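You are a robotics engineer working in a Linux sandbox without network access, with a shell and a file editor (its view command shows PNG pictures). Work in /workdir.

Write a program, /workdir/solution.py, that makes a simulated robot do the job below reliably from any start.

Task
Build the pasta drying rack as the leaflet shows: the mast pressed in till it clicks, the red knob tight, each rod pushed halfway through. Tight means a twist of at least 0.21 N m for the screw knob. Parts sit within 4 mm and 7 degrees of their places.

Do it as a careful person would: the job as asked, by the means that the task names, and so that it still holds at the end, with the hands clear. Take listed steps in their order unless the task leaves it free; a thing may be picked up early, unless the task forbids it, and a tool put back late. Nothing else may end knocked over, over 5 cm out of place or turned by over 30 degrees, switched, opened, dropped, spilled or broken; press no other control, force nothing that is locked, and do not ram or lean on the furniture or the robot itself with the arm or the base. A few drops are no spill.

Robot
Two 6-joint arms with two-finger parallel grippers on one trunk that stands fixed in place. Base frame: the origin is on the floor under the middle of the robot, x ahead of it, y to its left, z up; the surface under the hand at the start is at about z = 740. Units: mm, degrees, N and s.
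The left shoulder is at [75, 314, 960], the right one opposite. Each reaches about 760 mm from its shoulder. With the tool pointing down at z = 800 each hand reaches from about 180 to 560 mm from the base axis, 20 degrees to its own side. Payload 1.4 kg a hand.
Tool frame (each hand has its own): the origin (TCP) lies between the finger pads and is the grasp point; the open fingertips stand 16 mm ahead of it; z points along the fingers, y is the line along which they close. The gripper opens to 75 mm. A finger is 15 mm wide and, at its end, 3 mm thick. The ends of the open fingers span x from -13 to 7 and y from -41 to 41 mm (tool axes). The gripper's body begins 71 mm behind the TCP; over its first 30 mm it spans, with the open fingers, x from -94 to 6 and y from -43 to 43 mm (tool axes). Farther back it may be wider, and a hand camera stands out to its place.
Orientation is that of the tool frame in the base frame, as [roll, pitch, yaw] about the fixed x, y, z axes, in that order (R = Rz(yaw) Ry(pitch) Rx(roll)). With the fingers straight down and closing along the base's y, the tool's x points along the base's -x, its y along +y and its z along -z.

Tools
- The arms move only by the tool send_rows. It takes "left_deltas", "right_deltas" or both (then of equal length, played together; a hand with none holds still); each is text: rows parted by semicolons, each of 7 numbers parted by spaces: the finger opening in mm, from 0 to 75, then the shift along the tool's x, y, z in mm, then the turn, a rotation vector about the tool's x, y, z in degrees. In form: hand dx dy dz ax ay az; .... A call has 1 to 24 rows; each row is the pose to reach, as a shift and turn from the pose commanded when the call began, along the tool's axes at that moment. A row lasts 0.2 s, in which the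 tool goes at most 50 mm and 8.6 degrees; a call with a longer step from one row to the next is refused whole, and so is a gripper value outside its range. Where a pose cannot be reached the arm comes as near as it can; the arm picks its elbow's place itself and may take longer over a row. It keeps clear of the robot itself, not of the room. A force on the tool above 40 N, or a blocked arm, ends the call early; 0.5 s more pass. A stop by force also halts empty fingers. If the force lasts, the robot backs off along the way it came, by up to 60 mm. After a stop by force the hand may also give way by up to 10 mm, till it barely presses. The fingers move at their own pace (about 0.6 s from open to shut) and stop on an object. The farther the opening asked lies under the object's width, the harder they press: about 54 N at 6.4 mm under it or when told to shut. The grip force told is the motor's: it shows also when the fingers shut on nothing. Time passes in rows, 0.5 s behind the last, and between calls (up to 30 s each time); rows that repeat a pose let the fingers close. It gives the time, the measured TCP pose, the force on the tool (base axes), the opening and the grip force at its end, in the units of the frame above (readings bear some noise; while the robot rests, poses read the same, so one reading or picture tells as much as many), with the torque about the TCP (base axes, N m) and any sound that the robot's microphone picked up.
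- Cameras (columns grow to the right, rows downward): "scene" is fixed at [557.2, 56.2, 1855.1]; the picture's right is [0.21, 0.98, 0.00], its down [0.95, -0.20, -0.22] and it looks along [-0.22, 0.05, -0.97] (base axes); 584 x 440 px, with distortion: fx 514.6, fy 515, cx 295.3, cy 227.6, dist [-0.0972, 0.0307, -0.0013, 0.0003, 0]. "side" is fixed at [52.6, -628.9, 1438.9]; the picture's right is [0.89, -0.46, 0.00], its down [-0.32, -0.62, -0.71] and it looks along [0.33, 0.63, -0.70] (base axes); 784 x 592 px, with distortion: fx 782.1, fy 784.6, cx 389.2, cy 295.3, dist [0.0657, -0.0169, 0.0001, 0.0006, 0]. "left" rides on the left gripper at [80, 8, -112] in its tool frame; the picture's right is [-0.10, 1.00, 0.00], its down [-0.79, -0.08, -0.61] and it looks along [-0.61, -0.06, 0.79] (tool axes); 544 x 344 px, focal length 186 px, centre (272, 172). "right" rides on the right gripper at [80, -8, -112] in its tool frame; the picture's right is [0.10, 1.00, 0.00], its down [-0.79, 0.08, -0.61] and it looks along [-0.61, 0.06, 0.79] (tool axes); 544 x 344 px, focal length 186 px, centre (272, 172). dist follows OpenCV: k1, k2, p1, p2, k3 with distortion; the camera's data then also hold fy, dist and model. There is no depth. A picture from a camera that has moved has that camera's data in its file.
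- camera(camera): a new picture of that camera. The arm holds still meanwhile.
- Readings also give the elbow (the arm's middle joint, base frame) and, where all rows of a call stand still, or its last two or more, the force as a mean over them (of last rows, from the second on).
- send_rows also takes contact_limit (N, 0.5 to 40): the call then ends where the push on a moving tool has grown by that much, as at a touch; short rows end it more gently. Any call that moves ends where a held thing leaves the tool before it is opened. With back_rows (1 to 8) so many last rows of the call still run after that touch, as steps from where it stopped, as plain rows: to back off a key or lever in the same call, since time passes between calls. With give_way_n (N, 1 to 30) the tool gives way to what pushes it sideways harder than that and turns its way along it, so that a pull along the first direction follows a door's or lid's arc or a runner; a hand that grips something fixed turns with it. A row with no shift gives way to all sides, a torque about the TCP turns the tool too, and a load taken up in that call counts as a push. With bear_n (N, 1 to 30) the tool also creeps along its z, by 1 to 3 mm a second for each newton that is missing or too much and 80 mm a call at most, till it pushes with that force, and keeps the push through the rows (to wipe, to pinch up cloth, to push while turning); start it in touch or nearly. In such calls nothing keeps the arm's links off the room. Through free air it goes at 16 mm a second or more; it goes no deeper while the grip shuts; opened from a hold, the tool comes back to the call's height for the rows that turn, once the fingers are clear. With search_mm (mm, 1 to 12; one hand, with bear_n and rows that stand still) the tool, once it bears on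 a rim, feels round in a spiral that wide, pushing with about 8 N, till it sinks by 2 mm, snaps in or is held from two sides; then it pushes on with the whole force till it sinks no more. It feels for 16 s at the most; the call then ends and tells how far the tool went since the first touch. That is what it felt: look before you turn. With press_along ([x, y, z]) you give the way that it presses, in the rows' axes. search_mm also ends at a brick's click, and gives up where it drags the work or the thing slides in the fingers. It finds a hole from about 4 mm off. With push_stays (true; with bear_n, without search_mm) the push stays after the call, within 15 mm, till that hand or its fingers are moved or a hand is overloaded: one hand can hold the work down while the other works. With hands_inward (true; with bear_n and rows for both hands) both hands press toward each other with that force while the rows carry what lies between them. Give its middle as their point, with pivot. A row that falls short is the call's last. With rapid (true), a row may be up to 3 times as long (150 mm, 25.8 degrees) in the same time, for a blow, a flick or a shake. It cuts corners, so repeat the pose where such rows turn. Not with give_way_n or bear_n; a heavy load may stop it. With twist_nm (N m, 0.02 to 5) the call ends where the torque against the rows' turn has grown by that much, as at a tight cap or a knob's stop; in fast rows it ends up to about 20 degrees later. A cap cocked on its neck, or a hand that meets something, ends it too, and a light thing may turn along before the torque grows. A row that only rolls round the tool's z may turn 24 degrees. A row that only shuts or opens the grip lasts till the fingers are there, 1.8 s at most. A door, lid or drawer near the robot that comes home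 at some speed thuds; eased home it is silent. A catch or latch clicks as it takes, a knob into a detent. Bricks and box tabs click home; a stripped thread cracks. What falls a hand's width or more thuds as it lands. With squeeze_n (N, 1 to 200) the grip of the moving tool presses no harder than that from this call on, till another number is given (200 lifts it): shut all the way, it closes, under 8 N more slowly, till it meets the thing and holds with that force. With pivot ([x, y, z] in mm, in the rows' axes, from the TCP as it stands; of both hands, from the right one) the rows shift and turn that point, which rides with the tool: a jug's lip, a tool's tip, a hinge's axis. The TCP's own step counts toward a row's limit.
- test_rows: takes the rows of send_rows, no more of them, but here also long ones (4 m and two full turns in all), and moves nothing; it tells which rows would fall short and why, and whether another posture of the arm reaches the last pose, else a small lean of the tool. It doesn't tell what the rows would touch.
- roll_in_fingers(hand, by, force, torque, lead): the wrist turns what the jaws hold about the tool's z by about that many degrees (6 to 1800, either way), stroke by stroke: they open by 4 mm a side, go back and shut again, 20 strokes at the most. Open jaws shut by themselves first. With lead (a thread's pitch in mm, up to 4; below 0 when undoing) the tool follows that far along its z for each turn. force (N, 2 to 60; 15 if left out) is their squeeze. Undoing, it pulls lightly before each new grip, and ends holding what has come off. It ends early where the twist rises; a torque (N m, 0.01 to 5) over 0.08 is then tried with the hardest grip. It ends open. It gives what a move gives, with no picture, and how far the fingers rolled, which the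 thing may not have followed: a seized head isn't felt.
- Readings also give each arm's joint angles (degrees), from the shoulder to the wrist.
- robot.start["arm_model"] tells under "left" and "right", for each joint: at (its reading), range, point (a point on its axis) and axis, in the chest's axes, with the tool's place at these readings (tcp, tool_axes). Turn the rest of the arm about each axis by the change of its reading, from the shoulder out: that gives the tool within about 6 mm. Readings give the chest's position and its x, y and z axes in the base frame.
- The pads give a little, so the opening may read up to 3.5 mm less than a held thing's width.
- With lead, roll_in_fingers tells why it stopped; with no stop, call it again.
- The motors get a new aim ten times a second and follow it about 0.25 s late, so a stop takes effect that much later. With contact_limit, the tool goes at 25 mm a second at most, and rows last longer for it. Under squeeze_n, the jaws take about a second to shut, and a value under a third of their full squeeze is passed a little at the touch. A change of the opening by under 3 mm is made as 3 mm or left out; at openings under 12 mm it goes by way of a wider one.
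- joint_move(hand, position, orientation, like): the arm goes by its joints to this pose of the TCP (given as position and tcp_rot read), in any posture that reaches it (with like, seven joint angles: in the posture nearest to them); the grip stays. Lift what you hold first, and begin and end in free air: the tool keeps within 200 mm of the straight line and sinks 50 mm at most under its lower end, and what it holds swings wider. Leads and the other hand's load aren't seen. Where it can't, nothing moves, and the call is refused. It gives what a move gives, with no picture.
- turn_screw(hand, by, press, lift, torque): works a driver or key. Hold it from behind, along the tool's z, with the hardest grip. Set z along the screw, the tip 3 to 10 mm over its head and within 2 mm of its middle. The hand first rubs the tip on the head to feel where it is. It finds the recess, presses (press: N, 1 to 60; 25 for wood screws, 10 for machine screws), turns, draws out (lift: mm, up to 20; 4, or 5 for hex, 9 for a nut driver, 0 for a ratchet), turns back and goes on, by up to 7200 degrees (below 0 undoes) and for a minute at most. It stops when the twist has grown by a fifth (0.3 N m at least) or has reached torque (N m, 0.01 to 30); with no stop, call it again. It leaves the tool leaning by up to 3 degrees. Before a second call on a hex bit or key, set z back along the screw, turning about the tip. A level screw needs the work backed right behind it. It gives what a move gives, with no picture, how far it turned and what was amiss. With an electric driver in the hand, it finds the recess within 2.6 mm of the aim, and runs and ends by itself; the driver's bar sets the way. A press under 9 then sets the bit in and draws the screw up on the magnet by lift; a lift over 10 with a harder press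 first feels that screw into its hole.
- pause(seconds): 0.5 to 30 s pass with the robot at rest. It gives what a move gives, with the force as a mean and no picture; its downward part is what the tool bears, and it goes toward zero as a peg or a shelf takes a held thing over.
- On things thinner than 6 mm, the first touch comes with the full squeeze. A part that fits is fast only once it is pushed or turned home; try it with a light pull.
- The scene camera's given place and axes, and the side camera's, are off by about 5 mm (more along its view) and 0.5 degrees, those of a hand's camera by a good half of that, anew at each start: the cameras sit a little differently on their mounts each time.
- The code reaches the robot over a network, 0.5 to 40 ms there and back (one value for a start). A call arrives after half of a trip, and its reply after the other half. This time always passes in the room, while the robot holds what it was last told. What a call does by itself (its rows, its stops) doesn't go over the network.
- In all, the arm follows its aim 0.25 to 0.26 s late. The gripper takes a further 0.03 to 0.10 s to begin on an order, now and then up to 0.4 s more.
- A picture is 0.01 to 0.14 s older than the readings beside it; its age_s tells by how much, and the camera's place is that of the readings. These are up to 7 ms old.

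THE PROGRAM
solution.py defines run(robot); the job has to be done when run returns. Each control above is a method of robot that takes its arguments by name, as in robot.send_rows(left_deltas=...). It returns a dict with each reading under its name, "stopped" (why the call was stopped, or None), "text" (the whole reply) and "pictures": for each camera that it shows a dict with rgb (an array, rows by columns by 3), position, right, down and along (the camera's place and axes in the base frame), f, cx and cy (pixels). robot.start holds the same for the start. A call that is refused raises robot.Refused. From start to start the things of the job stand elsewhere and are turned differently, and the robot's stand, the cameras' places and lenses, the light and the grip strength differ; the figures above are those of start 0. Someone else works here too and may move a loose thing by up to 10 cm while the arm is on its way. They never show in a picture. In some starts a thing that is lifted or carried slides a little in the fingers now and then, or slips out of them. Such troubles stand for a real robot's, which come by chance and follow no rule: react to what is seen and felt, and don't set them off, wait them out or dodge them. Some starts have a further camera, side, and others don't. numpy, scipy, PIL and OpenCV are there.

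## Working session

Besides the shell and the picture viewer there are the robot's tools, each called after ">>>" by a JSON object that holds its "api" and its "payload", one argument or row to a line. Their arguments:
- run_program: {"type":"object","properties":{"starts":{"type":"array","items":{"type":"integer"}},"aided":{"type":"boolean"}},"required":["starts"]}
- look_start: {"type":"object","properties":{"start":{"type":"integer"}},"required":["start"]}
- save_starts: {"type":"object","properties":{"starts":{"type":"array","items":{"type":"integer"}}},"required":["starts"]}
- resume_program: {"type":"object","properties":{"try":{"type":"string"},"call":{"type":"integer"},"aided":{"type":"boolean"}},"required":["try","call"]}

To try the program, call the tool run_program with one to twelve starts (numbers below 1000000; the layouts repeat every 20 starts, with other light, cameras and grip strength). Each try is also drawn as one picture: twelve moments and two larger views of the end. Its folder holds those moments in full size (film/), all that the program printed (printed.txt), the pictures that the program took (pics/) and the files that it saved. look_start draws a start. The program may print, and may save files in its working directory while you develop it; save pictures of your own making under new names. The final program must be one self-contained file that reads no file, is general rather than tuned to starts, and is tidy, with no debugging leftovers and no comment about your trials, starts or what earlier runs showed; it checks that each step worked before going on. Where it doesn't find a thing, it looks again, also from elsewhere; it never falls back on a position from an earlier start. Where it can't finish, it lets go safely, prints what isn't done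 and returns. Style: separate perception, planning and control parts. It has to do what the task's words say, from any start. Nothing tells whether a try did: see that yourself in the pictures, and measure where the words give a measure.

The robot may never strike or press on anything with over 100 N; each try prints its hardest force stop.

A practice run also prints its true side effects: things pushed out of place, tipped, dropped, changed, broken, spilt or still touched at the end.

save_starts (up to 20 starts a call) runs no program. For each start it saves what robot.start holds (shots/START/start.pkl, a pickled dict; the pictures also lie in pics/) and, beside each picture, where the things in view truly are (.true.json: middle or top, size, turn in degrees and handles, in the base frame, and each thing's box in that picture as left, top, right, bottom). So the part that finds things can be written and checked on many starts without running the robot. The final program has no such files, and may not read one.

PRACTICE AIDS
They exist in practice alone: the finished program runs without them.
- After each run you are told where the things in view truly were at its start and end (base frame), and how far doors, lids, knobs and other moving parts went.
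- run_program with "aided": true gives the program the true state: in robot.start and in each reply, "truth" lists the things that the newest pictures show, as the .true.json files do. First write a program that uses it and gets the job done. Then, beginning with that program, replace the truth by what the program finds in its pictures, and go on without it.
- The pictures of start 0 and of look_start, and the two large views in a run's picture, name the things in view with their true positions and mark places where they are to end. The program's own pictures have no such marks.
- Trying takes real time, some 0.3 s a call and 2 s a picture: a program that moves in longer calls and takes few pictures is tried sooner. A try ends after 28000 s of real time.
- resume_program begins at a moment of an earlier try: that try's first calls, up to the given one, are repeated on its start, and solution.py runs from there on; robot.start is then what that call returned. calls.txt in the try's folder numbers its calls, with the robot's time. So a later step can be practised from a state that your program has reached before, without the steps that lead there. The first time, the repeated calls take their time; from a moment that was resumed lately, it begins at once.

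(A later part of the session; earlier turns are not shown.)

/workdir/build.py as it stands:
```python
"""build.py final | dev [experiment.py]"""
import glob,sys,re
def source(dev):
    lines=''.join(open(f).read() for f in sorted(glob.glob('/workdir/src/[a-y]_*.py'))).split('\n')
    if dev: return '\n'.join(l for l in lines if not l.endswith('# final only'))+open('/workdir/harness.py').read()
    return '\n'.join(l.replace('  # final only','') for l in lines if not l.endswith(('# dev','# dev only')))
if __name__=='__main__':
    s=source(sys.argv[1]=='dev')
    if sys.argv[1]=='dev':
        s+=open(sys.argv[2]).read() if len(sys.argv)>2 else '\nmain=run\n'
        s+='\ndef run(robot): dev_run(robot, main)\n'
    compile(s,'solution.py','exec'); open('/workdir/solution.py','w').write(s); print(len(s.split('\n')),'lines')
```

```bash
cd /workdir && cat src/i_*.py src/j_*.py
```

```text
# =====================================================================================
# Perception: keeping track of the table and of the parts
# =====================================================================================

GRIPPED_SIGMA = np.array([0.8, 0.3, 0.8, 0.4, 1.2, 0.4])
SLID_SIGMA = np.array([5, 0.3, 5, 0.4, 6, 0.4])


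def sees(edges, body, least=10):
    """Whether some picture shows the body where it is thought to be."""
    return any(share > 0.6 and count >= least for share, count in (one.support(body) for one in edges))


class Bench:
    """What is known of the table and the parts, kept up to date from pictures."""

    def __init__(self, rig):
        self.rig, self.estimator = rig, rig.estimator
        self.table = self.leaflet = self.rest = None
        self.parts, self.lies, self.astray = [], {}, set()

    @property
    def fittings(self):
        return [body for body in (self.leaflet, self.rest) if body]

    @property
    def known(self):
        return [part for part in self.parts if not any(part is lost or part.rides_on(lost) for lost in self.astray)]

    @property
    def missing(self):
        """The kinds of the parts that have to be sought."""
        found = collections.Counter(part.kind for part in self.parts if part not in self.astray)
        return list((collections.Counter(KIT) - found).elements())

    def loose(self, kind):
        return [part for part in self.lies if part.kind == kind]

    def with_riders(self, base):
        return [base] + [part for part in self.parts if part.rides_on(base)]

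    def room(self, arm, without=(), other_arm=True, also=()):
        other = self.rig.other(arm)
        bodies = [part for part in self.parts if part not in (arm.held, *without) and (other_arm or part is not other.held)]
        bodies += [STAND, *furniture(self.table), *self.fittings, *also]
        return Room(arm.hand, bodies + arm_bodies(other.hand) * other_arm)

    def rooms(self):
        """Each arm's room, with the other arm out of the way."""
        return [self.room(arm, other_arm=False) for arm in self.rig.arms.values()]

    def lay(self, part, lie, pose, sigma=LYING_SIGMA):
        """From now on the part lies on the table, at about the pose."""
        middle, axes = place(pose, part.shape.middle), pose[:3, :3] @ lie.pose[:3, :3].T
        pose = lie.at(*middle[:2], heading(axes[:, 0]))
        self.estimator.restart(part, pose, sigma, axes=shift(*middle))
        self.lies[part] = lie
        self.astray.discard(part)

    def unsettle(self, part, distance, angle):
        """A lying part may have slid and turned by about so much."""
        self.estimator.loosen(part, (distance, distance, 0, 0, 0, angle), shift(*part.middle))

    def lose(self, part):
        """The part is not where it was thought to be. It stays there as an obstacle till it is found."""
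        self.estimator.hand_over(part, None)
        self.lies.pop(part, None)
        self.astray.add(part)

    def _fit(self, pictures, unsure=(), guide=0, gone=0.0):
        """Fits all that is known to the pictures. The unsure bodies are first sought widely in the guiding picture."""
        estimator, bodies = self.estimator, self.known
        others = bodies + self.fittings[:1]
        for picture in pictures:
            blurs = {body: estimator.vagueness(picture, body) for body in bodies if body not in unsure}
            vague = [body for body, blur in blurs.items() if blur > 2.5]
            if 2 * len(vague) > np.count_nonzero(list(blurs.values())):
                gone = gone + estimator.scatter(picture, vague, others, (7, 4, 2.5, 1.5), caution=0.001)
        if unsure:
            gone = gone + estimator.scatter(pictures[guide], list(unsure), others)
        return estimator.fit(pictures, bodies, others, gone=gone)

    def observe_held(self, part, pictures):
        """Like observe, for a part that may have slid or swung between the fingers."""
        estimator, hand, memory, trials = self.estimator, part.parent, self.estimator.remember(), []
        swings = (10, -10) if part.shape.size.max() < 50 else ()
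        for guide, swing in [(None, 0), *((k, 0) for k in range(len(pictures))), *((0, swing) for swing in swings)]:
            estimator.recall(memory)
            part.offset = shift(0, 0, 10) @ rot_y(swing) @ shift(0, 0, -10) @ part.offset
            estimator.loosen(part, GRIPPED_SIGMA if guide is None else SLID_SIGMA, hand.pose)
            found = self._fit(pictures, [] if guide is None else [part], guide)
            trials.append((evidence(found, part), part.offset))
        (usual, at_rest), (best, offset) = trials[0], max(trials, key=lambda trial: trial[0])
        moved = np.linalg.norm(place(offset, part.shape.corners) - place(at_rest, part.shape.corners), axis=1).max()
        note('  trials', np.array([trial[0] for trial in trials]), moved)  # dev
        estimator.recall(memory)
        if best > usual + 2.5 and moved > 1.5:
            part.offset = offset
            estimator.loosen(part, SLID_SIGMA / 2, hand.pose)
        else:
            estimator.loosen(part, GRIPPED_SIGMA, hand.pose)
        return self.observe(pictures=pictures)

    def observe(self, *names, pictures=None, unsure=()):
        """Takes pictures and fits all that is known to them. Gives the edges of those that fit; loses parts that don't."""
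        pictures = pictures or [self.rig.picture(name) for name in names]
        estimator = self.estimator
        while pictures and self.known:
            memory = estimator.remember()
            found = self._fit(pictures, unsure)
            for edges in found:  # dev
                show(edges, estimator)  # dev
            poor = [edges for edges in found if len(edges) and edges.support()[0] < 0.45]
            strays = {part for edges in found if edges not in poor for part in self.lies
                      if edges.support(part)[0] < 0.4 and edges.support(part)[1] >= 16 and edges.size(part) > 12}
            if not poor and not strays:
                return found
            note('poor', len(poor), 'strays', [p.kind for p in strays])  # dev
            estimator.recall(memory)
            pictures = [edges.picture for edges in found if edges not in poor]
            for part in strays:
                self.lose(part)
            unsure = [body for body in unsure if body in self.known]
        return []

    def foresee(self, arm, angles, joint, postures):
        """For each posture of the other arm: how unsure the pictures would leave the part of a joint, with the arm at angles."""
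        estimator, watcher, doubts = self.estimator, self.rig.other(arm), []
        bodies = [body for body in self.known if np.linalg.norm(body.middle[:2] - joint.base.middle[:2]) < 200 or body is joint.part]

        def imagine(one, posture):
            estimator.fade(one.hand, 90)
            one.hand.set_motors(one.hand.motors_for(posture))
            estimator.foreseen(self.rig.screened(self.rig.blanks[one.side]), bodies, self.known)

        present = estimator.remember()
        estimator.loosen(joint.part, GRIPPED_SIGMA * 2, arm.hand.pose)
        imagine(arm, angles)
        ready = estimator.remember()
        for posture in postures:
            imagine(watcher, posture)
            variances = np.diag(estimator.doubt(joint.part, joint.base, joint.part.pose @ shift(*joint.nose)))
            doubts.append(np.sqrt(variances @ (1, 1, 0.1, 0.2, 0.2, 0.2 * (joint.part.kind not in ROUND))))
            estimator.recall(ready)
        estimator.recall(present)
        return np.array(doubts)

    def search(self, picture, window=WHOLE_TABLE, any_lie=False):
        """Looks for the missing parts in a picture, and fits those that it finds."""
        known, fresh = self.known + self.fittings, []
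        for body, lie in find_parts(picture, self.missing, known, window, any_lie):
            part = min((part for part in self.astray if part.kind == body.kind), default=body,
                       key=lambda part: np.linalg.norm(part.middle - body.middle))
            if part is body:
                self.parts.append(part)
            self.lay(part, lie, body.pose, LYING_SIGMA * (3, 3, 1, 1, 1, 1))
            fresh.append(part)
            note('found', part.kind, part.middle, lie.usual)  # dev
        if fresh:
            show(self.estimator.fit([picture], fresh, known + fresh, (3, 2))[0], self.estimator)  # dev only
            self.estimator.fit([picture], fresh, known + fresh, (3, 2))  # final only
        rods = [rod for rod in self.loose("rod") if self.lies[rod].usual]
        if len(rods) == KIT.count("rod"):
            middle = np.mean([rod.middle for rod in rods], axis=0)
            self.rest = Body("rod rest", shift(*middle[:2], TABLE_Z) @ rot_z(heading(rods[0].pose[:3, 2]) + 90))

    def map_table(self, picture):
        """Notes the table's edges and the leaflet."""
        view = TopView(picture, [])
        span = view.table_span()
        if span is not None:
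            self.table = span if self.table is None else np.array([np.minimum(self.table[0], span[0]),
                                                                   np.maximum(self.table[1], span[1])])
            self.leaflet = view.leaflet(self.table) or self.leaflet


# =====================================================================================
# Control: moving about, looking round and handling parts
# =====================================================================================

SURVEY = ((340, 330, 10, -12), (360, 120, -50, 5), (450, 230, 15, 18), (270, 200, -80, -10), (300, 470, 20, -20),
          (260, 60, -20, -25), (480, 400, 0, 20), (450, 60, -20, 25))
GOOD_PLAN = -24


class Worker:
    """The skills that all the steps share."""

    def __init__(self, robot):
        self.rig = Rig(robot)
        self.bench, self.estimator, self.arms = Bench(self.rig), self.rig.estimator, list(self.rig.arms.values())

    def load(self, arm):
        return load_balls(arm.held, arm.held.offset) if arm.held else ()

    def go(self, arm, angles, opening=None, sweep=()):
        """Takes the arm to a posture by a clear path. The other arm makes way for that, and for the sweep of tool poses."""
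        if np.isnan(angles).any():
            raise Setback("out of reach")
        opening, other = arm.opening if opening is None else opening, self.rig.other(arm)
        widest, postures = max(arm.hand.opening, opening), np.vstack([angles, *map(arm.hand.angles_for, sweep)])
        if not other.held and not self.parked(other):
            gaps = [Room(arm.hand, bodies).clearance(postures, widest, self.load(arm)) for bodies in (arm_bodies(other.hand), [])]
            if (gaps[0] < np.minimum(gaps[1], TRANSIT_MARGIN) - 0.5).any():
                self.park(other)
        if travel(angles, arm.hand.angles) < 15 and opening == arm.opening:
            return
        path = self.bench.room(arm).path(arm.hand.angles, angles, widest, self.load(arm))
        if path is None and not other.held and not self.parked(other):
            self.park(other)
            path = self.bench.room(arm).path(arm.hand.angles, angles, widest, self.load(arm))
        if path is None:
            raise Setback("no clear path")
        arm.opening = opening
        arm.follow(path[1:], 0.8 if arm.held else 1.0)

    def parked(self, arm):
        return np.abs(arm.hand.angles - FOLDED)[1:4].max() < 6

    def park(self, arm):
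        """Folds the arm up where it hides least of the table from the scene camera."""
        if self.parked(arm):
            return
        room, outward = self.bench.room(arm), 1 if arm.side == "left" else -1
        spots = np.stack(np.meshgrid(*np.linspace(*self.bench.table, 16).T, TABLE_Z), -1).reshape(-1, 3)
        eye, options = self.rig.cameras["scene"].pose[:3, 3], []
        for swing in range(0, 91, 15):
            angles = FOLDED + (outward * swing, 0, 0, 0, 0, 0)
            if room.clearance(angles, arm.hand.opening, self.load(arm)) > TRANSIT_MARGIN + 3:
                options.append((hidden(eye, spots, arm_bodies(arm.hand, angles), 15).sum() + swing / 40, swing, angles))
        for *_, angles in sorted(options):
            path = room.path(arm.hand.angles, angles, arm.hand.opening, self.load(arm))
            if path is not None:
                arm.follow(path[1:])
                return
        raise Setback("no clear path to fold the arm")

    def withdraw(self, arm, distance=HOVER):
        """Draws the open hand straight away from what it has let go of."""
        pose = arm.hand.pose
        ways = unit([-pose[:3, 2], EZ, EZ - pose[:3, 2], -pose[:3, 2] * (1, 1, 0.1), -pose[:3, 2] - pose[:3, 0], -pose[:3, 0]])
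        lines = np.array([[shift(*way * distance * share) @ pose for share in (0.2, 0.45, 0.7, 1)] for way in ways])
        angles = arm.hand.angles_for(lines)
        gaps = self.bench.room(arm).clearance(angles, arm.hand.opening, floor=False).reshape(lines.shape[:2])
        worths = np.minimum(gaps.min(1), 4) * 4 + np.minimum(gaps[:, -1], 14) + np.minimum(arm.hand.leeway(angles).min(1), 3) * 4
        arm.line(lines[(worths - 0.3 * np.arange(len(ways))).argmax(), -1], free=False)

    def look_round(self, first=False):
        """Looks for the missing parts: with the scene camera, then with the hands' from more and more places."""
        bench, free = self.bench, [arm for arm in self.arms if not arm.held]
        for arm in self.arms:
            self.park(arm)
        picture = self.rig.picture("scene")
        if first:
            bench.map_table(picture)
        bench.observe(pictures=[picture])
        bench.search(picture, any_lie=not first)
        for arm in free:
            mirror = 1 if arm.side == "left" else -1
            for number, (x, y, azimuth, tilt) in enumerate(SURVEY):
                if not bench.missing and not (first and number < 3):
                    break
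                angles = arm.hand.angles_for(shift(x, mirror * y, TABLE_Z + 170) @ tool_axes(mirror * azimuth, tilt))
                if arm.hand.leeway(angles) > 4 and bench.room(arm).clearance(angles, MAX_OPENING) > 20:
                    self.go(arm, angles)
                    for edges in bench.observe(arm.side):
                        if bench.missing and edges.support()[1] > 100:
                            bench.search(edges.picture, any_lie=not first)
            self.park(arm)

    def survey(self):
        self.bench.map_table(self.rig.picture("scene", self.rig.robot.start["pictures"]["scene"]))
        if self.bench.table is None:
            raise Setback("the table doesn't show")
        self.look_round(first=True)

    def find(self, kind):
        """The lying parts of a kind, sought afresh if there are none."""
        if not self.bench.loose(kind):
            self.look_round()
        if not self.bench.loose(kind):
            raise Setback(f"the {kind} can't be found")
        return self.bench.loose(kind)

    def confirm(self, arm, part, distance=2.5, angle=3):
        """Looks at a lying part from close by. Tells whether it is still there; if not, seeks it round about."""
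        before, middle = part.pose, part.middle
        self.bench.unsettle(part, distance, angle)
        picture = self.rig.picture(arm.side)
        if not sees(self.bench.observe(pictures=[picture], unsure=self.bench.with_riders(part)), part):
            self.bench.lose(part)
        if self.bench.astray:
            self.bench.search(picture, (middle[:2] - 260, middle[:2] + 260), any_lie=True)
        miss = difference(part.pose @ shift(*part.shape.middle), before @ shift(*part.shape.middle))
        return part in self.bench.lies and np.linalg.norm(miss[:3]) < 10 and np.linalg.norm(miss[3:]) < 10

    def close_on(self, arm, tool, width, name):
        """Trims the hand to the tool pose and shuts the fingers on something of that width."""
        hand = arm.hand
        arm.trim(tool, (0, 0, 12), (1.2, 1.2, 0.8, 2, 2, 2), tries=3)
        note('at grip', difference(hand.pose, tool))  # dev
        if np.linalg.norm(difference(hand.pose, tool)[:3]) > 5:
            self.withdraw(arm)
            raise Setback(f"the fingers didn't get round the {name}")
        arm.set_opening(0)
        note('grip width', hand.opening, width)  # dev
        if not -5 < hand.opening - width < 2.5:
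            arm.set_opening(min(MAX_OPENING, max(open_width(width), hand.opening + 12)))
            self.withdraw(arm)
            raise Setback(f"the fingers missed the {name}")

    def take(self, part, plan):
        """Grips a lying part as planned and lifts it."""
        arm, above = self.rig.arms[plan.side], shift(0, 0, HOVER)
        note('take', part.kind, plan.side, plan.score, plan.grip[:3, 3], (part.pose @ plan.grip)[:3, 2])  # dev
        self.go(arm, arm.hand.angles_for(above @ part.pose @ plan.grip), open_width(plan.width), [part.pose @ plan.grip])
        if not self.confirm(arm, part):
            raise Setback(f"the {part.kind} has been moved")
        tool = part.pose @ plan.grip
        arm.line(shift(0, 0, 18 + part.shape.size.min() / 2) @ tool, 0.7)
        arm.line(shift(0, 0, 2) @ tool, 0.35)
        self.close_on(arm, tool, plan.width, part.kind)
        self.hold(arm, part)
        arm.lifted = True
        arm.line(above @ arm.hand.pose)
        self.inspect(arm)
        return arm

    def hold(self, arm, part):
        """From now on the part rides on the hand, squared and centred by the fingers."""
        arm.held, arm.width = part, arm.hand.opening
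        self.bench.lies.pop(part, None)
        self.estimator.hand_over(part, arm.hand)
        self.estimator.loosen(part, (0.7, 4, 0.7, 3, 1, 3), arm.hand.pose)
        across = part.offset[:3, np.abs(part.offset[1, :3]).argmax()]
        if part.kind in ROUND and abs(part.offset[1, 2]) < 0.7:
            across = unit(EY - part.offset[:3, 2] * part.offset[1, 2])
        squared = turn(np.degrees(cross(across, EY) * np.sign(across[1]))) @ part.offset
        squared[1, 3] -= place(squared, part.shape.middle)[1]
        self.estimator.assume(part, arm.hand.pose @ squared, (99, 0.6, 99, 0.8, 99, 0.8), arm.hand, arm.hand.pose)

    def inspect(self, arm, *watchers):
        """Measures how the held part sits in the fingers. Tells whether the pictures showed it."""
        part = arm.held
        if arm.hand.opening < arm.width - 5:
            raise Slipped(f"the {part.kind} has slipped out")
        before = part.offset  # dev
        edges = self.bench.observe_held(part, [self.rig.picture(one.side) for one in (arm, *watchers)])
        note('in hand', difference(part.offset, before), np.array([one.support(part) for one in edges]).ravel())  # dev
        return sees(edges, part)

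    def let_go(self, arm, parent=None):
        """Opens the fingers; the part stays where it is."""
        arm.lifted = False
        arm.slacken()
        self.estimator.hand_over(arm.held, parent)
        arm.held = None
        arm.set_opening(open_width(arm.width))

    def delivery(self, arm, destination):
        """The plan for taking the held part to a destination with the grip as it is."""
        grip = Grips(inverse(arm.held.offset)[None], np.array([arm.width]), np.zeros(1))
        return best_delivery(self.bench.room(arm, other_arm=False), arm.held, grip, destination)

    def set_down(self, arm, places):
        """Puts the held part on the table, at one of the places."""
        part, plan = arm.held, self.delivery(arm, places)
        if not plan:
            raise Setback(f"no place for the {part.kind}")
        hover, lying = places.poses[plan.variant]
        note('set down', part.kind, plan.score, lying[:3, 3])  # dev
        self.go(arm, arm.hand.angles_for(hover @ plan.grip), sweep=[lying @ plan.grip])
        self.inspect(arm)
        tool = lying @ inverse(part.offset)
        arm.line(shift(0, 0, 6) @ tool)
        arm.trim(shift(0, 0, 3) @ tool, part.offset[:3, 3], (6, 6, 1.5, 1.5, 1.5, 5), tries=2)
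        arm.line(shift(0, 0, -1.5) @ tool, 0.15, free=False)
        self.let_go(arm)
        self.bench.lay(part, table_lie(part.kind), shift(*(part.pose - lying)[:3, 3]) @ lying)
        self.withdraw(arm)
        self.confirm(arm, part)

    def drag(self, part, drag):
        """Hooks the shut fingertips behind a part and draws it along the table."""
        arm, above = self.rig.arms[drag.side], shift(0, 0, HOVER)
        hook = inverse(part.pose) @ drag.tool
        self.go(arm, arm.hand.angles_for(above @ drag.tool), 0, [drag.tool, shift(*drag.way) @ drag.tool])
        if not self.confirm(arm, part):
            raise Setback(f"the {part.kind} has been moved")
        tool = shift(*(part.pose @ hook - drag.tool)[:3, 3]) @ drag.tool
        arm.line(tool, 0.35)
        arm.trim(tool, (0, 0, 16), (3, 3, 1.5, 4, 4, 4), tries=2)
        arm.line(shift(*drag.way) @ tool, 0.25, free=False)
        arm.line(shift(*drag.way - 5 * unit(drag.way) + HOVER * EZ) @ tool, free=False)
        self.bench.lay(part, self.bench.lies[part], shift(*drag.way) @ part.pose)
        arm.set_opening(MAX_OPENING)
        self.confirm(arm, part, 8, 15)

    def fetch(self, kind, destination, keep_clear=()):
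        """Gets a part into a hand, by a grip that will do for the destination. A part that lies badly is first laid anew."""
        for moves in range(5):
            parts, rooms = self.find(kind), self.bench.rooms()
            plans = {part: best_plan(rooms, part, destination) for part in parts}
            part = max(parts, key=lambda part: plans[part].score if plans[part] else 3 * HOPELESS)
            plan = plans[part]
            if plan and plan.score > GOOD_PLAN - 8 * moves:
                return self.take(part, plan)
            places = {part: staging(rooms, part, destination, self.bench.table, keep_clear) for part in parts[:2]}
            detours = {part: best_plan(rooms, part, places[part]) for part in places if places[part]}
            note('fetch', kind, plan and plan.score, [one and one.score for one in detours.values()])  # dev
            detour = best_of(detours.values())
            if plan and (not detour or detour.score < plan.score + 4):
                return self.take(part, plan)
            if detour:
                part = next(part for part in detours if detours[part] is detour)
                self.set_down(self.take(part, detour), places[part])
            elif drag := best_drag(rooms, part, self.bench.table):
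                self.drag(part, drag)
            else:
                break
        raise Setback(f"the {kind} can't be gripped")

    def watch(self, arm, joint):
        """Brings the other hand's camera to where it best shows the joint's two parts meet. Gives the arms that watch."""
        watcher, lefts = self.rig.other(arm), np.linspace(joint.stop, joint.length, 4)
        sweep = [body for left in lefts for body in arm_bodies(arm.hand, arm.hand.angles_for(joint.tool(left)), open_width(arm.width))]
        room = self.bench.room(watcher, also=sweep + [joint.part.at(joint.pose(left)) for left in lefts])
        postures = viewpoints(room, watcher.camera.offset, place(joint.pose(joint.depth), joint.nose), joint.way)
        costs = self.bench.foresee(arm, arm.hand.angles_for(joint.tool(joint.depth + 4)), joint, postures)
        note('doubts', np.sort(costs)[[0, len(costs) // 2, -1]] if len(costs) else None)  # dev
        costs = costs * (1 + np.minimum(travel(postures, watcher.hand.angles), 200) / 1500)
        for angles in postures[np.argsort(costs)[:4]]:
            if travel(angles, watcher.hand.angles) < 1:
                return [watcher]
            path = self.bench.room(watcher).path(watcher.hand.angles, angles, watcher.hand.opening)
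            if path is not None:
                watcher.follow(path[1:])
                return [watcher]
        self.park(watcher)
        return []
```

```bash
cd /workdir && cat src/k_*.py src/l_*.py harness.py tmp/e7.py tmp/e8.py
```

```text
# =====================================================================================
# Control: putting parts together
# =====================================================================================

SEATED_SIGMA = np.array([0.3, 0.3, 0.5, 0.4, 0.4, 1.0])
FOOT_DRAG, FOOT_SPREAD = 7.0, 75.0


class Fitter(Worker):
    """The skills that join parts."""

    def approach(self, arm, socket):
        """Takes the held part to the start of its way home. Gives that way, and the arms that watch."""
        plan = self.delivery(arm, socket)
        if not plan:
            raise Setback(f"the {arm.held.kind} sits badly in the fingers")
        joint = Joint(arm.held, socket, plan)
        note('approach', arm.held.kind, arm.side, plan.score, 'stop', joint.stop, joint.tool(0)[:3, 3], joint.tool(0)[:3, 2])  # dev
        self.go(arm, arm.hand.angles_for(joint.tool(joint.length)), sweep=[joint.tool(joint.stop), joint.tool(joint.depth)])
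        return joint, self.watch(arm, joint)

    def align(self, arm, joint, watchers, tolerance=0.5):
        """Brings the part's nose to just before its hole, by looking and trimming in turn."""
        tolerances = np.array([tolerance, tolerance, 1.5, 1, 1, 8 if joint.part.kind in ROUND else 1])
        for looks in range(4):
            self.inspect(arm, *watchers)
            note('  align', joint.left - joint.depth, joint.miss)  # dev
            near = joint.left < joint.depth + 7
            if near and (np.abs(joint.miss) < tolerances * (1 + looks / 5)).all():
                return
            if not near:
                lefts = np.linspace(min(joint.left, joint.length) - 4, joint.depth + 5, 4)
                arm.follow(arm.hand.angles_for(np.array([joint.tool(left) for left in lefts])), 0.35)
            arm.trim(joint.tool(joint.depth + 3.5), joint.tip, tolerances, joint.pose(0))

    def push_on(self, arm, joint, step, force, sideways=(0, 0, 0), torque=(0, 0, 0), rest=1):
        """Aims a step farther along the way, with a push. Gives how far the part went."""
        before = joint.left
        push = arm.pushing(joint.way * force + sideways, joint.tip, torque)
        arm.line(joint.tool(max(before - step, joint.stop - 1.5)), 0.2, push=push, free=False, rest=rest)
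        note('  push %.1f N' % force, 'left', joint.left, joint.miss, arm.lag)  # dev
        return before - joint.left

    def advance(self, arm, joint, strongest):
        """Moves the part along its way to the stop. Tells whether it got there."""
        force = 0.0
        while joint.left > joint.stop + 1.5:
            step = 8 if joint.left > joint.depth - 4 else 25
            wanted = min(step, joint.left - joint.stop)
            if self.push_on(arm, joint, step, force) < 0.4 * wanted:
                force += 1.5
                if force > strongest:
                    return False
        return True

    def press(self, arm, joint):
        """Presses the mast in till it clicks."""
        self.rig.heard = ""
        for force in (14, 18, 22, 25, 28):
            self.push_on(arm, joint, 1, force, rest=3)
            if self.rig.heard:
                return True
        return False

    def mate(self, arm, socket, strongest):
        joint, watchers = self.approach(arm, socket)
        for _ in range(4):
            self.align(arm, joint, watchers)
            if self.advance(arm, joint, strongest) or joint.left < joint.depth - 6:
                return joint, watchers
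            arm.slacken()
            self.inspect(arm, *watchers)
            note('  stuck at', joint.left - joint.depth, joint.miss)  # dev
            arm.line(joint.tool(joint.depth + 4), 0.2, free=False)
        raise Setback(f"the {joint.part.kind} doesn't go in")

    def release(self, arm, joint, watchers, sigma=SEATED_SIGMA):
        """Lets go of the part, which is taken to be home, and looks at it."""
        self.let_go(arm, joint.base)
        self.estimator.restart(joint.part, joint.pose(0), sigma, joint.base)
        self.withdraw(arm)
        edges = self.bench.observe(*(one.side for one in (arm, *watchers)))
        note('released', joint.part.kind, joint.left, joint.miss, np.array([one.support(joint.part) for one in edges]).ravel())  # dev
        return edges

    def slide(self, foot, plan, goal):
        """Takes the standing mast and slides the rack till the foot is at the goal."""
        arm, bench = self.rig.arms[plan.side], self.bench
        self.go(arm, arm.hand.angles_for(foot.pose @ plan.grip @ shift(0, 0, -HOVER)), open_width(plan.width),
                [foot.pose @ plan.grip, goal @ plan.grip])
        if not self.confirm(arm, foot):
            raise Setback("the rack has been moved")
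        arm.line(foot.pose @ plan.grip)
        self.close_on(arm, foot.pose @ plan.grip, plan.width, "mast")
        grip, drag = inverse(foot.pose) @ arm.hand.pose, FOOT_DRAG
        for _ in range(16):
            miss = difference(goal, foot.pose)
            flow = np.r_[miss[:2], np.radians(miss[5]) * FOOT_SPREAD]
            length, before = np.linalg.norm(flow), foot.pose
            note('  slide', miss, drag)  # dev
            if length < 7:
                break
            flow *= drag / length
            push = arm.pushing((*flow[:2], 0), inverse(grip)[:3, 3], EZ * flow[2] * FOOT_SPREAD / 1000)
            target = blend(foot.pose, goal, min(1, 45 / length))
            arm.line(target @ grip, 0.2, push=push, free=False)
            bench.lay(foot, bench.lies[foot], arm.hand.pose @ inverse(grip))
            short = difference(target, foot.pose)
            drag = np.clip(drag + 0.25 * np.r_[short[:2], np.radians(short[5]) * FOOT_SPREAD] @ flow / drag, 0, 16)
        arm.slacken()
        bench.lay(foot, bench.lies[foot], arm.hand.pose @ inverse(grip))
        arm.set_opening(open_width(plan.width))
        self.withdraw(arm)
        self.confirm(arm, foot)


# =====================================================================================
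# The job
# =====================================================================================

class Job:
    """The steps of the leaflet."""

    def __init__(self, robot):
        self.fitter = Fitter(robot)
        self.bench, self.foot, self.mast, self.stack, self.lengthwise = self.fitter.bench, None, None, [], 0

    @property
    def rack(self):
        return self.bench.with_riders(self.foot)

    def raise_mast(self):
        fitter = self.fitter
        self.foot = fitter.find("foot")[0]
        socket = into_foot(self.foot)
        arm = fitter.fetch("mast", socket)
        joint, watchers = fitter.mate(arm, socket, 8)
        if not fitter.press(arm, joint):
            raise Setback("the mast doesn't click")
        fitter.release(arm, joint, watchers, (0.2, 0.2, 0.5, 0.15, 0.15, 0.5))
        self.mast = joint.part

    def place_rack(self):
        fitter, bench = self.fitter, self.bench
        loose = [part for part in bench.lies if part is not self.foot]
        for goal in work_places(self.foot, bench.table, loose, bench.fittings)[:6]:
            sweep = foot_sweep(self.foot.pose, goal)
            blocking = in_the_way(sweep[3:], loose)
            plan = best_slide([room.without(blocking) for room in bench.rooms()], self.rack, goal)
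            note('goal', goal[:2, 3], heading(goal[:3, 0]), 'from', self.foot.middle, heading(self.foot.pose[:3, 0]), [b.kind for b in blocking], plan and (plan.score, plan.side))  # dev
            if plan:
                for part in blocking:
                    places = staging(bench.rooms(), part, None, bench.table, sweep)
                    fitter.set_down(fitter.take(part, best_plan(bench.rooms(), part, places)), places)
                fitter.slide(self.foot, plan, goal)
                break
        self.lengthwise = 90 * (abs(self.mast.pose[1, 1]) > abs(self.mast.pose[1, 0]))

    def seat(self, level):
        kind = STACK[level]
        yaws = range(0, 360, 15 if kind in ROUND else 90)
        if kind in BLOCK_LENGTH:
            yaws = self.lengthwise + 90 * (kind == "medium block") + np.array([0, 180])
        return onto_mast(self.mast, level, yaws, self.rack)

    def stack_up(self, level):
        fitter, socket = self.fitter, self.seat(level)
        arm = fitter.fetch(STACK[level], socket)
        joint, watchers = fitter.mate(arm, socket, 5)
        fitter.release(arm, joint, watchers)
        self.stack.append(joint.part)


def run(robot):
    pass


# ---- development harness (not part of the final program) ----
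import builtins, pickle, traceback, time, os, io, sys
np.set_printoptions(precision=2, suppress=True, linewidth=220, formatter={'float': lambda v: '%.2f' % v})
class _Dev:
    log = None; robot = None; calls = []; traces = []; level = 1; pics = True; snaps = True; n = 0; t = 0; start = None
def note(*a, level=1):
    if level <= _Dev.level:
        builtins.print('%4d %6.1f' % (_Dev.n, _Dev.t), *[('%.2f' % v if isinstance(v, float) else str(v).replace('np.float64', '')) for v in a], file=_Dev.log or sys.stdout, flush=True)
def show(edges, estimator):
    p = edges.picture; name = getattr(p, 'tag', 'x')
    if len(edges):
        note('  pic', name, 'sup %.2f/%d' % edges.support(), ' '.join('%s:%.2f/%d' % (b.kind[:5], *edges.support(b)) for b in edges.bodies if edges.support(b)[1] > 5 and edges.support(b)[0] < .8))
    if _Dev.pics:
        s = 2; im = cv2.resize((255 * (p.rgb / 255) ** 0.75).astype(np.uint8)[:, :, ::-1], None, fx=s, fy=s, interpolation=cv2.INTER_CUBIC)
        if len(edges):
            trust = edges.misses(0.7)[1]
            for u, o, w in zip(p.project(edges.points())[0], edges.outline, trust):
                cv2.circle(im, tuple(np.round(((u + 0.5) * s - 0.5) * 16).astype(int)), 12, (0, 0, 255) if o and w < .1 else (0, 255, 255) if o else (255, 0, 255), -1, cv2.LINE_AA, 4)
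        os.makedirs('fit', exist_ok=True); cv2.imwrite('fit/%s.jpg' % name, im, [1, 88])
def trace(arm, start, wanted, free):
    _Dev.traces.append((_Dev.n, arm.side, start, wanted, arm.hand.motors, arm.aim, arm.ways, free, arm.held and arm.held.kind, arm.carrying(arm.hand.angles)))
class _Robot:
    def __init__(s, robot): s.r = robot; s.start = robot.start; s.Refused = robot.Refused
    def __getattr__(s, name):
        def call(**k):
            o = getattr(s.r, name)(**k); _Dev.n += 1; _Dev.t = o.get('t', _Dev.t); _Dev.calls.append((name, k, o))
            if o.get('stopped') or 'short' in o['text']: note('!!', ' | '.join(l for l in o['text'].split('\n') if 'stop' in l or 'short' in l))
            for l in o['text'].split('\n'):
                if any(w in l for w in ('sound', 'heard', 'click', 'thud', 'crack')): note('SOUND', l, [k for k in o if not k.startswith(('left', 'right', 'chest'))])
            return o
        return call
_picture = Rig.picture
def _tagged(self, name, data=None):
    p = _picture(self, name, data); p.tag = '%04d_%s' % (_Dev.n, name); return p
Rig.picture = _tagged
def _shared():
    return {**{'shape' + k: v for k, v in SHAPES.items()}, **{'lie%d' % k: v for k, v in enumerate(LIES)}, 'stand': STAND}
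def save_state(job, name, quiet=False):
    ids = {id(v): k for k, v in _shared().items()}
    class P(pickle.Pickler):
        def persistent_id(s, o):
            if isinstance(o, _Robot) or type(o).__name__ == 'Replay': return 'robot'
            if isinstance(o, type) and globals().get(o.__name__) is o: return 'class:' + o.__name__
            return ids.get(id(o))
    os.makedirs('st', exist_ok=True)
    with open(('st/%s.pkl' if quiet else 'state_%s.pkl') % name, 'wb') as f: P(f).dump((job, _Dev.n))
    if not quiet: note('STATE', name, 'call', _Dev.n)
def load_state(path, robot):
    table = {**_shared(), 'robot': robot}
    class U(pickle.Unpickler):
        def persistent_load(s, k): return globals()[k[6:]] if k.startswith('class:') else table[k]
    job, _Dev.n = U(open(path, 'rb')).load(); return job
def _snap(cls, name):
    inner = getattr(cls, name)
    def outer(self, *a, **k):
        if _Dev.log and _Dev.snaps: save_state((self, name, a, k), '%04d_%s' % (_Dev.n, name), True)
        return inner(self, *a, **k)
    setattr(cls, name, outer)
for _n in ('inspect', 'confirm'): _snap(Worker, _n)
def dev_run(robot, main):
    _Dev.log = open('log.txt', 'w'); t = time.process_time(); w = time.time()
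    try: main(_Robot(robot))
    except BaseException: note(traceback.format_exc()); builtins.print('CRASH', traceback.format_exc()[-300:])
    note('END cpu %.0f real %.0f' % (time.process_time() - t, time.time() - w))
    pickle.dump((robot.start, _Dev.calls), open('log.pkl', 'wb')); open('first.txt', 'w').write(str(_Dev.n - len(_Dev.calls) + 1)); pickle.dump(_Dev.traces, open('traces.pkl', 'wb'))
def main(robot):
    j=Job(robot); f=j.fitter; f.survey(); save_state(j,'survey')
    note('missing',j.bench.missing,'table',j.bench.table.ravel())
    j.raise_mast(); save_state(j,'mast')
    j.place_rack(); save_state(j,'placed')
    for k in range(6):
        j.stack_up(k); save_state(j,'level%d'%k)
    for a in f.arms: f.park(a)
def main(robot):
    j=load_state('/workdir/runs/011_start0/state_survey.pkl',robot); f=j.fitter; b=j.bench
    mast,foot,knob,collar=[b.loose(k)[0] for k in('mast','foot','knob','collar')]
    for name,t in (('tenon',place(mast.pose,(0,0,12))),('stud',place(mast.pose,(0,0,297))),('hole',foot.middle+(0,0,15)),('knob',knob.middle),('collar',collar.middle)):
        a=f.arms[name=='knob']
        for k,(off,tilt) in enumerate(((0,-25),(-50,0),(50,20),(0,40))):
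            best=None
            for z in (18,25,35,50,70):
                tool=shift(*t)@tool_axes(bearing(a.side,t)+off,tilt)@shift(-22,0,-z); q=a.hand.angles_for(tool)
                if a.hand.leeway(q)>3 and b.room(a,other_arm=False).clearance(q,75)>7: best=q; break
            if best is None: continue
            try: f.go(a,best)
            except Setback: continue
            b.observe(a.side); save_state(j,'%s%d'%(name,k))
```

```bash
cd /workdir && cat src/e_*.py; cat dev.py; cat sub.py; cat tmp/fake.py; ls runs
```

```text
# =====================================================================================
# Perception: finding parts that lie on the table
# =====================================================================================

CELL = 3.0
WHOLE_TABLE = (90.0, -850.0), (1080.0, 850.0)
LYING_SIGMA = np.array([6, 6, 0.15, 0.1, 0.1, 8])


@functools.cache
def probes(lie):
    """Points round a lying part's footprint, just inside and just outside it, in sectors: (sector, point, xy)."""
    half = int(lie.size[:2].max() / 2) + 12
    footprint = np.zeros((2 * half + 1, 2 * half + 1), np.uint8)
    for solid in SHAPES[lie.kind].solids:
        corners = np.round(place(lie.pose, solid.corners)[:, :2] + half).astype(np.int32)
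        cv2.fillConvexPoly(footprint, cv2.convexHull(corners), 1)
    rings = []
    for image, gap in ((footprint, 3.5), (1 - footprint, 5.0)):
        ring = np.argwhere(np.abs(cv2.distanceTransform(image, cv2.DIST_L2, 5) - gap - 0.5) <= 0.5)[:, ::-1] - half
        length, width = lie.size[:2] / 2
        at_end = np.abs(ring[:, 0]) - length > np.abs(ring[:, 1]) - width - 1
        quarter = 2 + (ring[:, 0] > 0) + 2 * (ring[:, 1] > 0)
        sector = np.where(at_end, ring[:, 0] > 0, quarter)
        if lie.kind == "mast":
            sector = np.where(np.abs(ring[:, 0]) > length - 32, ring[:, 0] > 0, quarter)
        members = [ring[sector == k] for k in range(6)]
        members = [m[np.argsort(np.arctan2(*(m - m.mean(0) * 0.5).T))] for m in members]
        rings.append(np.array([m[((np.arange(6) + 0.5) * len(m) / 6).astype(int)] for m in members]))
    return rings


class TopView:
    """A picture laid flat at several heights over a part of the table, less what known things hide."""

    def __init__(self, picture, known, window=WHOLE_TABLE):
        self.picture, self.known, self.origin = picture, list(known), np.array(window[0])
        self.grid = np.stack(np.meshgrid(*(np.arange(low, high, CELL) for low, high in zip(*window)), indexing="ij"), -1)
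        coarse = np.stack(np.meshgrid(*(np.arange(1.0, size, 3) for size in picture.size)), -1)
        eye, spots = picture.pose[:3, 3], picture.on_plane(coarse, TABLE_Z)
        spots = eye + unit(spots - eye) * np.minimum(np.linalg.norm(spots - eye, axis=1), 2500)[:, None]
        small = [body for body in known if body.kind != "leaflet"]
        masks = hidden(eye, spots, picture.screens + [b for b in known if b.kind == "leaflet"], 3), hidden(eye, spots, small, 1)
        self.screened, self.taken = (cv2.resize(mask.reshape(coarse.shape[:2]).astype(np.float32), tuple(picture.size))
                                     for mask in masks)
        self._pixels = {}

    def flat(self, image, height):
        if height not in self._pixels:
            pixels, inside = self.picture.project(np.dstack([self.grid, np.full(self.grid.shape[:2], height)]))
            self._pixels[height] = np.where(inside[..., None], pixels, -9).astype(np.float32)
        return cv2.remap(image, self._pixels[height], None, cv2.INTER_LINEAR)

    def mat(self):
        return self.flat(self.picture.likeness(MAT) * (1 - self.screened), TABLE_Z)

    def table_span(self):
        """The least and the greatest x and y of the largest stretch of table top; None if there is none."""
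        mat = cv2.morphologyEx((self.mat() > 0.6).astype(np.uint8), cv2.MORPH_OPEN, np.ones((7, 7)))
        labels = cv2.connectedComponents(cv2.dilate(mat | (self.flat(self.screened, TABLE_Z) > 0.5), np.ones((9, 9))))[1]
        if not mat.any():
            return None
        cells = np.argwhere(mat & (labels == np.bincount(labels[mat > 0]).argmax()))
        return self.origin + CELL * np.percentile(cells, (0.05, 99.95), axis=0)

    def leaflet(self, table):
        """The leaflet, by its white sheet with the table top before it and beside it; None if it doesn't show."""
        mat, paper = (self.picture.likeness(material) * (1 - self.screened) for material in (MAT, MARBLE))
        pad, across = 100, np.linspace(-200, 200, 21)
        floor, sheet = np.pad(self.flat(mat - paper, TABLE_Z), pad), np.pad(self.flat(paper - mat, TABLE_Z + 10), pad)
        cells = np.argwhere((np.roll(floor, 3, 0) > 0.4) & (np.roll(sheet, -4, 0) > 0.3))
        cells = cells[self.origin[0] + CELL * (cells[:, 0] - pad) < table[1, 0] - 90]
        best = 0.9, None
        for yaw in np.arange(-30, 31, 1.5) if len(cells) else ():
            def mean(image, ahead, aside):
                spots = np.stack(np.broadcast_arrays(ahead, aside), -1) @ rot_z(yaw)[:2, :2].T
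                return image[tuple((cells[:, None] + np.round(spots / CELL).astype(int)).transpose(2, 0, 1))].mean(1)
            score = mean(floor, -7, across) + mean(sheet, 13, across) + 0.3 * mean(floor, 8, np.array([-240, -224, 224, 240]))
            if score.max() > best[0]:
                best = score.max(), shift(*self.origin + CELL * (cells[score.argmax()] - pad), TABLE_Z) @ rot_z(yaw)
        return None if best[1] is None else Body("leaflet", best[1] @ rot_y(30))

    def candidates(self, lie, count):
        """The places and turns at which the lie fits the colours best: (score, x, y, yaw)."""
        like = self.picture.likeness(SHAPES[lie.kind].material) * (1 - self.screened) * (1 - self.taken)
        low, middle, high = (self.flat(like, height) for height in lie.heights)
        unseen = 1 - self.flat(1 - self.screened, lie.heights[1])
        inside = cv2.GaussianBlur(middle, (0, 0), 0.4) + 0.3 * unseen
        outside = np.minimum(low, high) + 0.15 * unseen
        likely = cv2.dilate(middle, np.ones((7, 7) if lie.size[1] > 20 and lie.size[2] > 10 else (3, 3))) > 0.5
        likely &= cv2.blur(self.mat(), (int(lie.size[1] / CELL) + 25,) * 2) > 0.08
        cells = np.argwhere(likely)
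        if not len(cells):
            return []
        pad = int(lie.size[:2].max() / CELL)
        inside, outside = np.pad(inside, pad), np.pad(outside, pad)
        strides = np.array([inside.shape[1], 1])
        index, inside, outside = (cells + pad) @ strides, inside.ravel(), outside.ravel()
        best, best_yaw = np.zeros(len(cells)), np.zeros(len(cells))
        for yaw in np.arange(0, max(lie.period, 1), min(15, 540 / lie.size[0])):
            within, without = (np.round(ring @ rot_z(yaw)[:2, :2].T / CELL).astype(int) @ strides for ring in probes(lie))
            hopeful = np.flatnonzero(inside[index[:, None] + within[:, 3]].mean(1) > 0.45)
            at = index[hopeful, None, None]
            sectors = inside[at + within].mean(2) - outside[at + without].mean(2)
            score = 0.65 * sectors.mean(1) + 0.35 * sectors.min(1)
            better = score > best[hopeful]
            best[hopeful[better]], best_yaw[hopeful[better]] = score[better], yaw
        found, places = [], self.origin + cells * CELL
        while len(found) < count and best.max() > 0.52:
            k = best.argmax()
            found.append((best[k], *places[k], best_yaw[k]))
            off = np.abs((places - places[k]) @ rot_z(best_yaw[k])[:2, :2])
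            best[(off < lie.size[:2] / 2 + 8).all(1)] = 0
        return found

    def check(self, lie, pose):
        """Fits one candidate to the edges. Gives it, and how well its edges were found."""
        estimator, body = Estimator(), Body(lie.kind, pose)
        estimator.restart(body, pose, LYING_SIGMA, axes=shift(*body.middle))
        picture = self.picture.frozen()
        reach = int(np.clip(5 * picture.focal[0] / np.linalg.norm(body.middle - picture.pose[:3, 3]), 3, 8))
        edges = estimator.fit([picture], [body], self.known, (reach, 2))[0]
        share, count = edges.support()
        whole = Edges(picture.bare(), [body]).outline.sum()
        holes = edges.misses(0.7)[1][edges.inner] > 0.06
        share *= min(1, count / max(0.6 * whole, 8))
        return body.at(body.pose), share, holes.mean() if len(holes) > 3 else 0.8, self._filling(body)

    def _filling(self, body):
        """How well the body's colour fills its outline and how far the table top shows round it."""
        picture, eye = self.picture, self.picture.pose[:3, 3]
        corners = picture.project(place(body.pose, body.shape.corners))[0]
        low, high = np.maximum(corners.min(0) - 6, 0), np.minimum(corners.max(0) + 6, picture.size)
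        if (high - low).min() < 3:
            return 0.0
        stride = max(1.0, np.sqrt(np.prod(high - low) / 4000))
        pixels = np.stack(np.meshgrid(*(np.arange(a, b, stride) for a, b in zip(low, high))), -1)
        covered = hidden(eye, eye + 3000 * unit(picture.rays(pixels)), [body], 0).reshape(pixels.shape[:2]).astype(np.uint8)
        near, far = (cv2.dilate(covered, np.ones((n, n))) for n in (3, 7))
        plain = 1 - np.maximum(lookup(self.screened, pixels), lookup(self.taken, pixels))
        alike, mat = (lookup(picture.likeness(material), pixels) for material in (body.shape.material, MAT))
        holed = np.maximum(alike, 0.8 * (1 - mat) * ramp(lookup(picture.light, pixels), 4.2, 3.8))
        shares = [(like * area * plain).sum() / ((area * plain).sum() + 1)
                  for like, area in ((holed, covered), (np.maximum(mat, 0.5 * (1 - alike)), far - near))]
        return shares[0] * shares[1]


def overlap(a, b):
    """Whether two bodies take up the same room."""
    for one, other in ((a, b), (b, a)):
        points = np.vstack([solid.middle + (solid.corners - solid.middle) * share for solid in one.shape.solids
                            for share in np.linspace(0, 0.9, 10)])
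        points = place(inverse(other.pose) @ one.pose, points)
        if min(solid.clearance(points).min() for solid in other.shape.solids) < -3:
            return True
    return False


def find_parts(picture, kinds, known, window=WHOLE_TABLE, any_lie=False):
    """Finds as many as it can of the kinds, which may repeat. Gives (body, lie) for each."""
    kinds, found = list(kinds), []
    while kinds:
        view, offers = TopView(picture, known + [body for body, _ in found], window), []
        for lie in LIES:
            if lie.kind in kinds and (lie.usual or any_lie):
                for score, *spot in view.candidates(lie, kinds.count(lie.kind) + 1):
                    body, share, holes, filling = view.check(lie, lie.at(*spot))
                    note('   offer', lie.kind, lie.usual, body.middle, np.array([score, share, holes, filling]), level=2)  # dev
                    if share > 0.8 and holes > 0.72 and filling > 0.55:
                        offers.append((score + share + filling + 0.3 * holes + 0.05 * lie.usual, body, lie))
        before = len(found)
        for _, body, lie in sorted(offers, key=lambda offer: -offer[0]):
            if body.kind in kinds and not any(overlap(body, other) for other in known + [b for b, _ in found]):
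                kinds.remove(body.kind)
                found.append((body, lie))
        if len(found) == before:
            break
    return found
import glob,pickle,json,sys,os
import numpy as np
np.set_printoptions(precision=2,suppress=True,linewidth=220)
import build
_src=build.source(True); open('/workdir/tmp/_all.py','w').write(_src); G={'__name__':'sol'}; exec(compile(_src,'/workdir/tmp/_all.py','exec'),G)
globals().update({k:v for k,v in G.items() if not k.startswith('__')}); Dev=G['_Dev']
NAMES={'marble foot':'foot','rack mast':'mast','short cross block':'short block','medium cross block':'medium block','long cross block':'long block','square spacer':'spacer','round collar':'collar','screw knob':'knob','drying rod':'rod','rod rest':'rest'}
def truth_bodies(things):
    out=[]
    for t in things:
        k=NAMES.get(t['name'])
        if k not in SHAPES: continue
        P=shift(*t['centre'])@rot_z(t['yaw'])
        if t['tilt']>45: P=P@rot_x(-90)
        out.append(Body(k,P@shift(*-SHAPES[k].middle)))
    return out
def overlay(pic,bodies,scale=3,colour=(0,255,255),img=None,others=()):
    im=img if img is not None else cv2.resize((255*(pic.rgb/255)**0.75).astype(np.uint8)[:,:,::-1],None,fx=scale,fy=scale,interpolation=cv2.INTER_CUBIC)
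    e=Edges(pic,bodies,others)
    for u,o in zip(e.pixels,e.outline):
        cv2.circle(im,tuple(np.round(((u+0.5)*scale-0.5)*16).astype(int)),int(6+3*scale),colour if o else (255,0,255),-1,cv2.LINE_AA,4)
    return im
def grid(ims,n,out='/workdir/tmp/a.png'):
    H=max(i.shape[0] for i in ims); W=max(i.shape[1] for i in ims)
    ims=[cv2.copyMakeBorder(i,0,H-i.shape[0],0,W-i.shape[1],0) for i in ims]
    while len(ims)%n: ims.append(ims[0]*0)
    cv2.imwrite(out,np.vstack([np.hstack(ims[i:i+n]) for i in range(0,len(ims),n)]))
def read_pose(o,h):
    T=shift(*o[h+'_position']); T[:3,:3]=Rotation.from_euler('xyz',o[h+'_tcp_rot'],degrees=True).as_matrix(); return T
def walk(run):
    st,log=pickle.load(open(f'/workdir/runs/{run}/log.pkl','rb')); cur=dict(st); out=[]
    for n,k,o in log:
        cur=dict(cur); cur.update(o); out.append((n,k,cur))
    return st,out
class Replay:
    """Gives back the logged replies from call n+1 on."""
    Refused=Exception
    def __init__(s,run): s.start,s.log=pickle.load(open(f'/workdir/runs/{run}/log.pkl','rb')); s.first=int(open(f'/workdir/runs/{run}/first.txt').read())
    def __getattr__(s,name):
        def call(**k):
            Dev.n+=1; n,kk,o=s.log[Dev.n-s.first]; assert n==name,(n,name); return o
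        return call
def redo(run,n,replay=None):
    f=glob.glob(f'/workdir/runs/{run}/st/%04d_*'%n)[0]; w,name,a,k=load_state(f,replay or Replay(run)); cwd=os.getcwd(); os.chdir('/workdir/tmp')
    try: return w,getattr(w,name)(*a,**k)
    finally: os.chdir(cwd)
def sub(f,a,b,n=1):
    f='/workdir/'+(f if '/' in f or f.endswith('.py') else [x for x in __import__('glob').glob('src/%s_*.py'%f,root_dir='/workdir')][0])
    s=open(f).read(); assert a in s,(f,a); open(f,'w').write(s.replace(a,b,n))
def between(f,a,b,new):
    f='/workdir/'+(f if '/' in f or f.endswith('.py') else [x for x in __import__('glob').glob('src/%s_*.py'%f,root_dir='/workdir')][0])
    s=open(f).read(); i=s.index(a); k=s.index(b,i+1) if b else len(s); open(f,'w').write(s[:i]+new+s[k:])
# kinematics-only dry run from a saved state: catches coding errors before a real try
from dev import *
import time
s=int(sys.argv[1]); st=pickle.load(open(f'shots/{s}/start.pkl','rb'))
class R:
    start=st; Refused=Exception
j=Job(R()); w=j.fitter; Dev.pics=False; b=w.bench
p=w.rig.picture('scene',st['pictures']['scene']); b.map_table(p); b.search(p)
for h in ('left','right'): b.observe(pictures=[w.rig.picture(h,st['pictures'][h])])
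print(b.missing)
j.foot=foot=b.loose('foot')[0]; mast=b.loose('mast')[0]; t=time.time()
dest=into_foot(foot); plan=best_plan(b.rooms(),mast,dest); print(plan,time.time()-t)
a=w.rig.arms[plan.side]; a.hand.set_motors(a.hand.motors_for(a.hand.angles_for(mast.pose@plan.grip))); a.hand.opening=28; w.hold(a,mast)
plan=w.delivery(a,dest); joint=Joint(mast,dest,plan); a.hand.set_motors(a.hand.motors_for(a.hand.angles_for(joint.tool(joint.length))))
print(joint.left,joint.miss,joint.depth,joint.stop)
Arm.follow=lambda s,p,*a,**k: print('follow',p[-1]); t=time.time(); w.watch(a,joint); print(time.time()-t)
w.estimator.restart(mast,joint.pose(0),SEATED_SIGMA,foot); a.held=None; j.mast=mast
w.slide=lambda *a: print('slide'); w.take=lambda *a: print('take',a[1]); w.set_down=lambda *a: print('set'); t=time.time(); j.place_rack(); print(time.time()-t)
for k in range(7):
    t=time.time()
    if b.loose(STACK[k]):
        part=b.loose(STACK[k])[0]; p=best_plan(b.rooms(),part,j.seat(k)); pl=staging(b.rooms(),part,j.seat(k),b.table); d=pl and best_plan(b.rooms(),part,pl)
        print(STACK[k],p and (p.score,p.side),d and (d.score,d.side),time.time()-t)
print(best_drag(b.rooms(),part,b.table))
002_start4
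003_start0
004_start0
004_start17
005_start0
006_start0
006_start8
007_start0
008_start0
009_start0
010_start0
010_start8
011_start0
011_start8
012_start0
```

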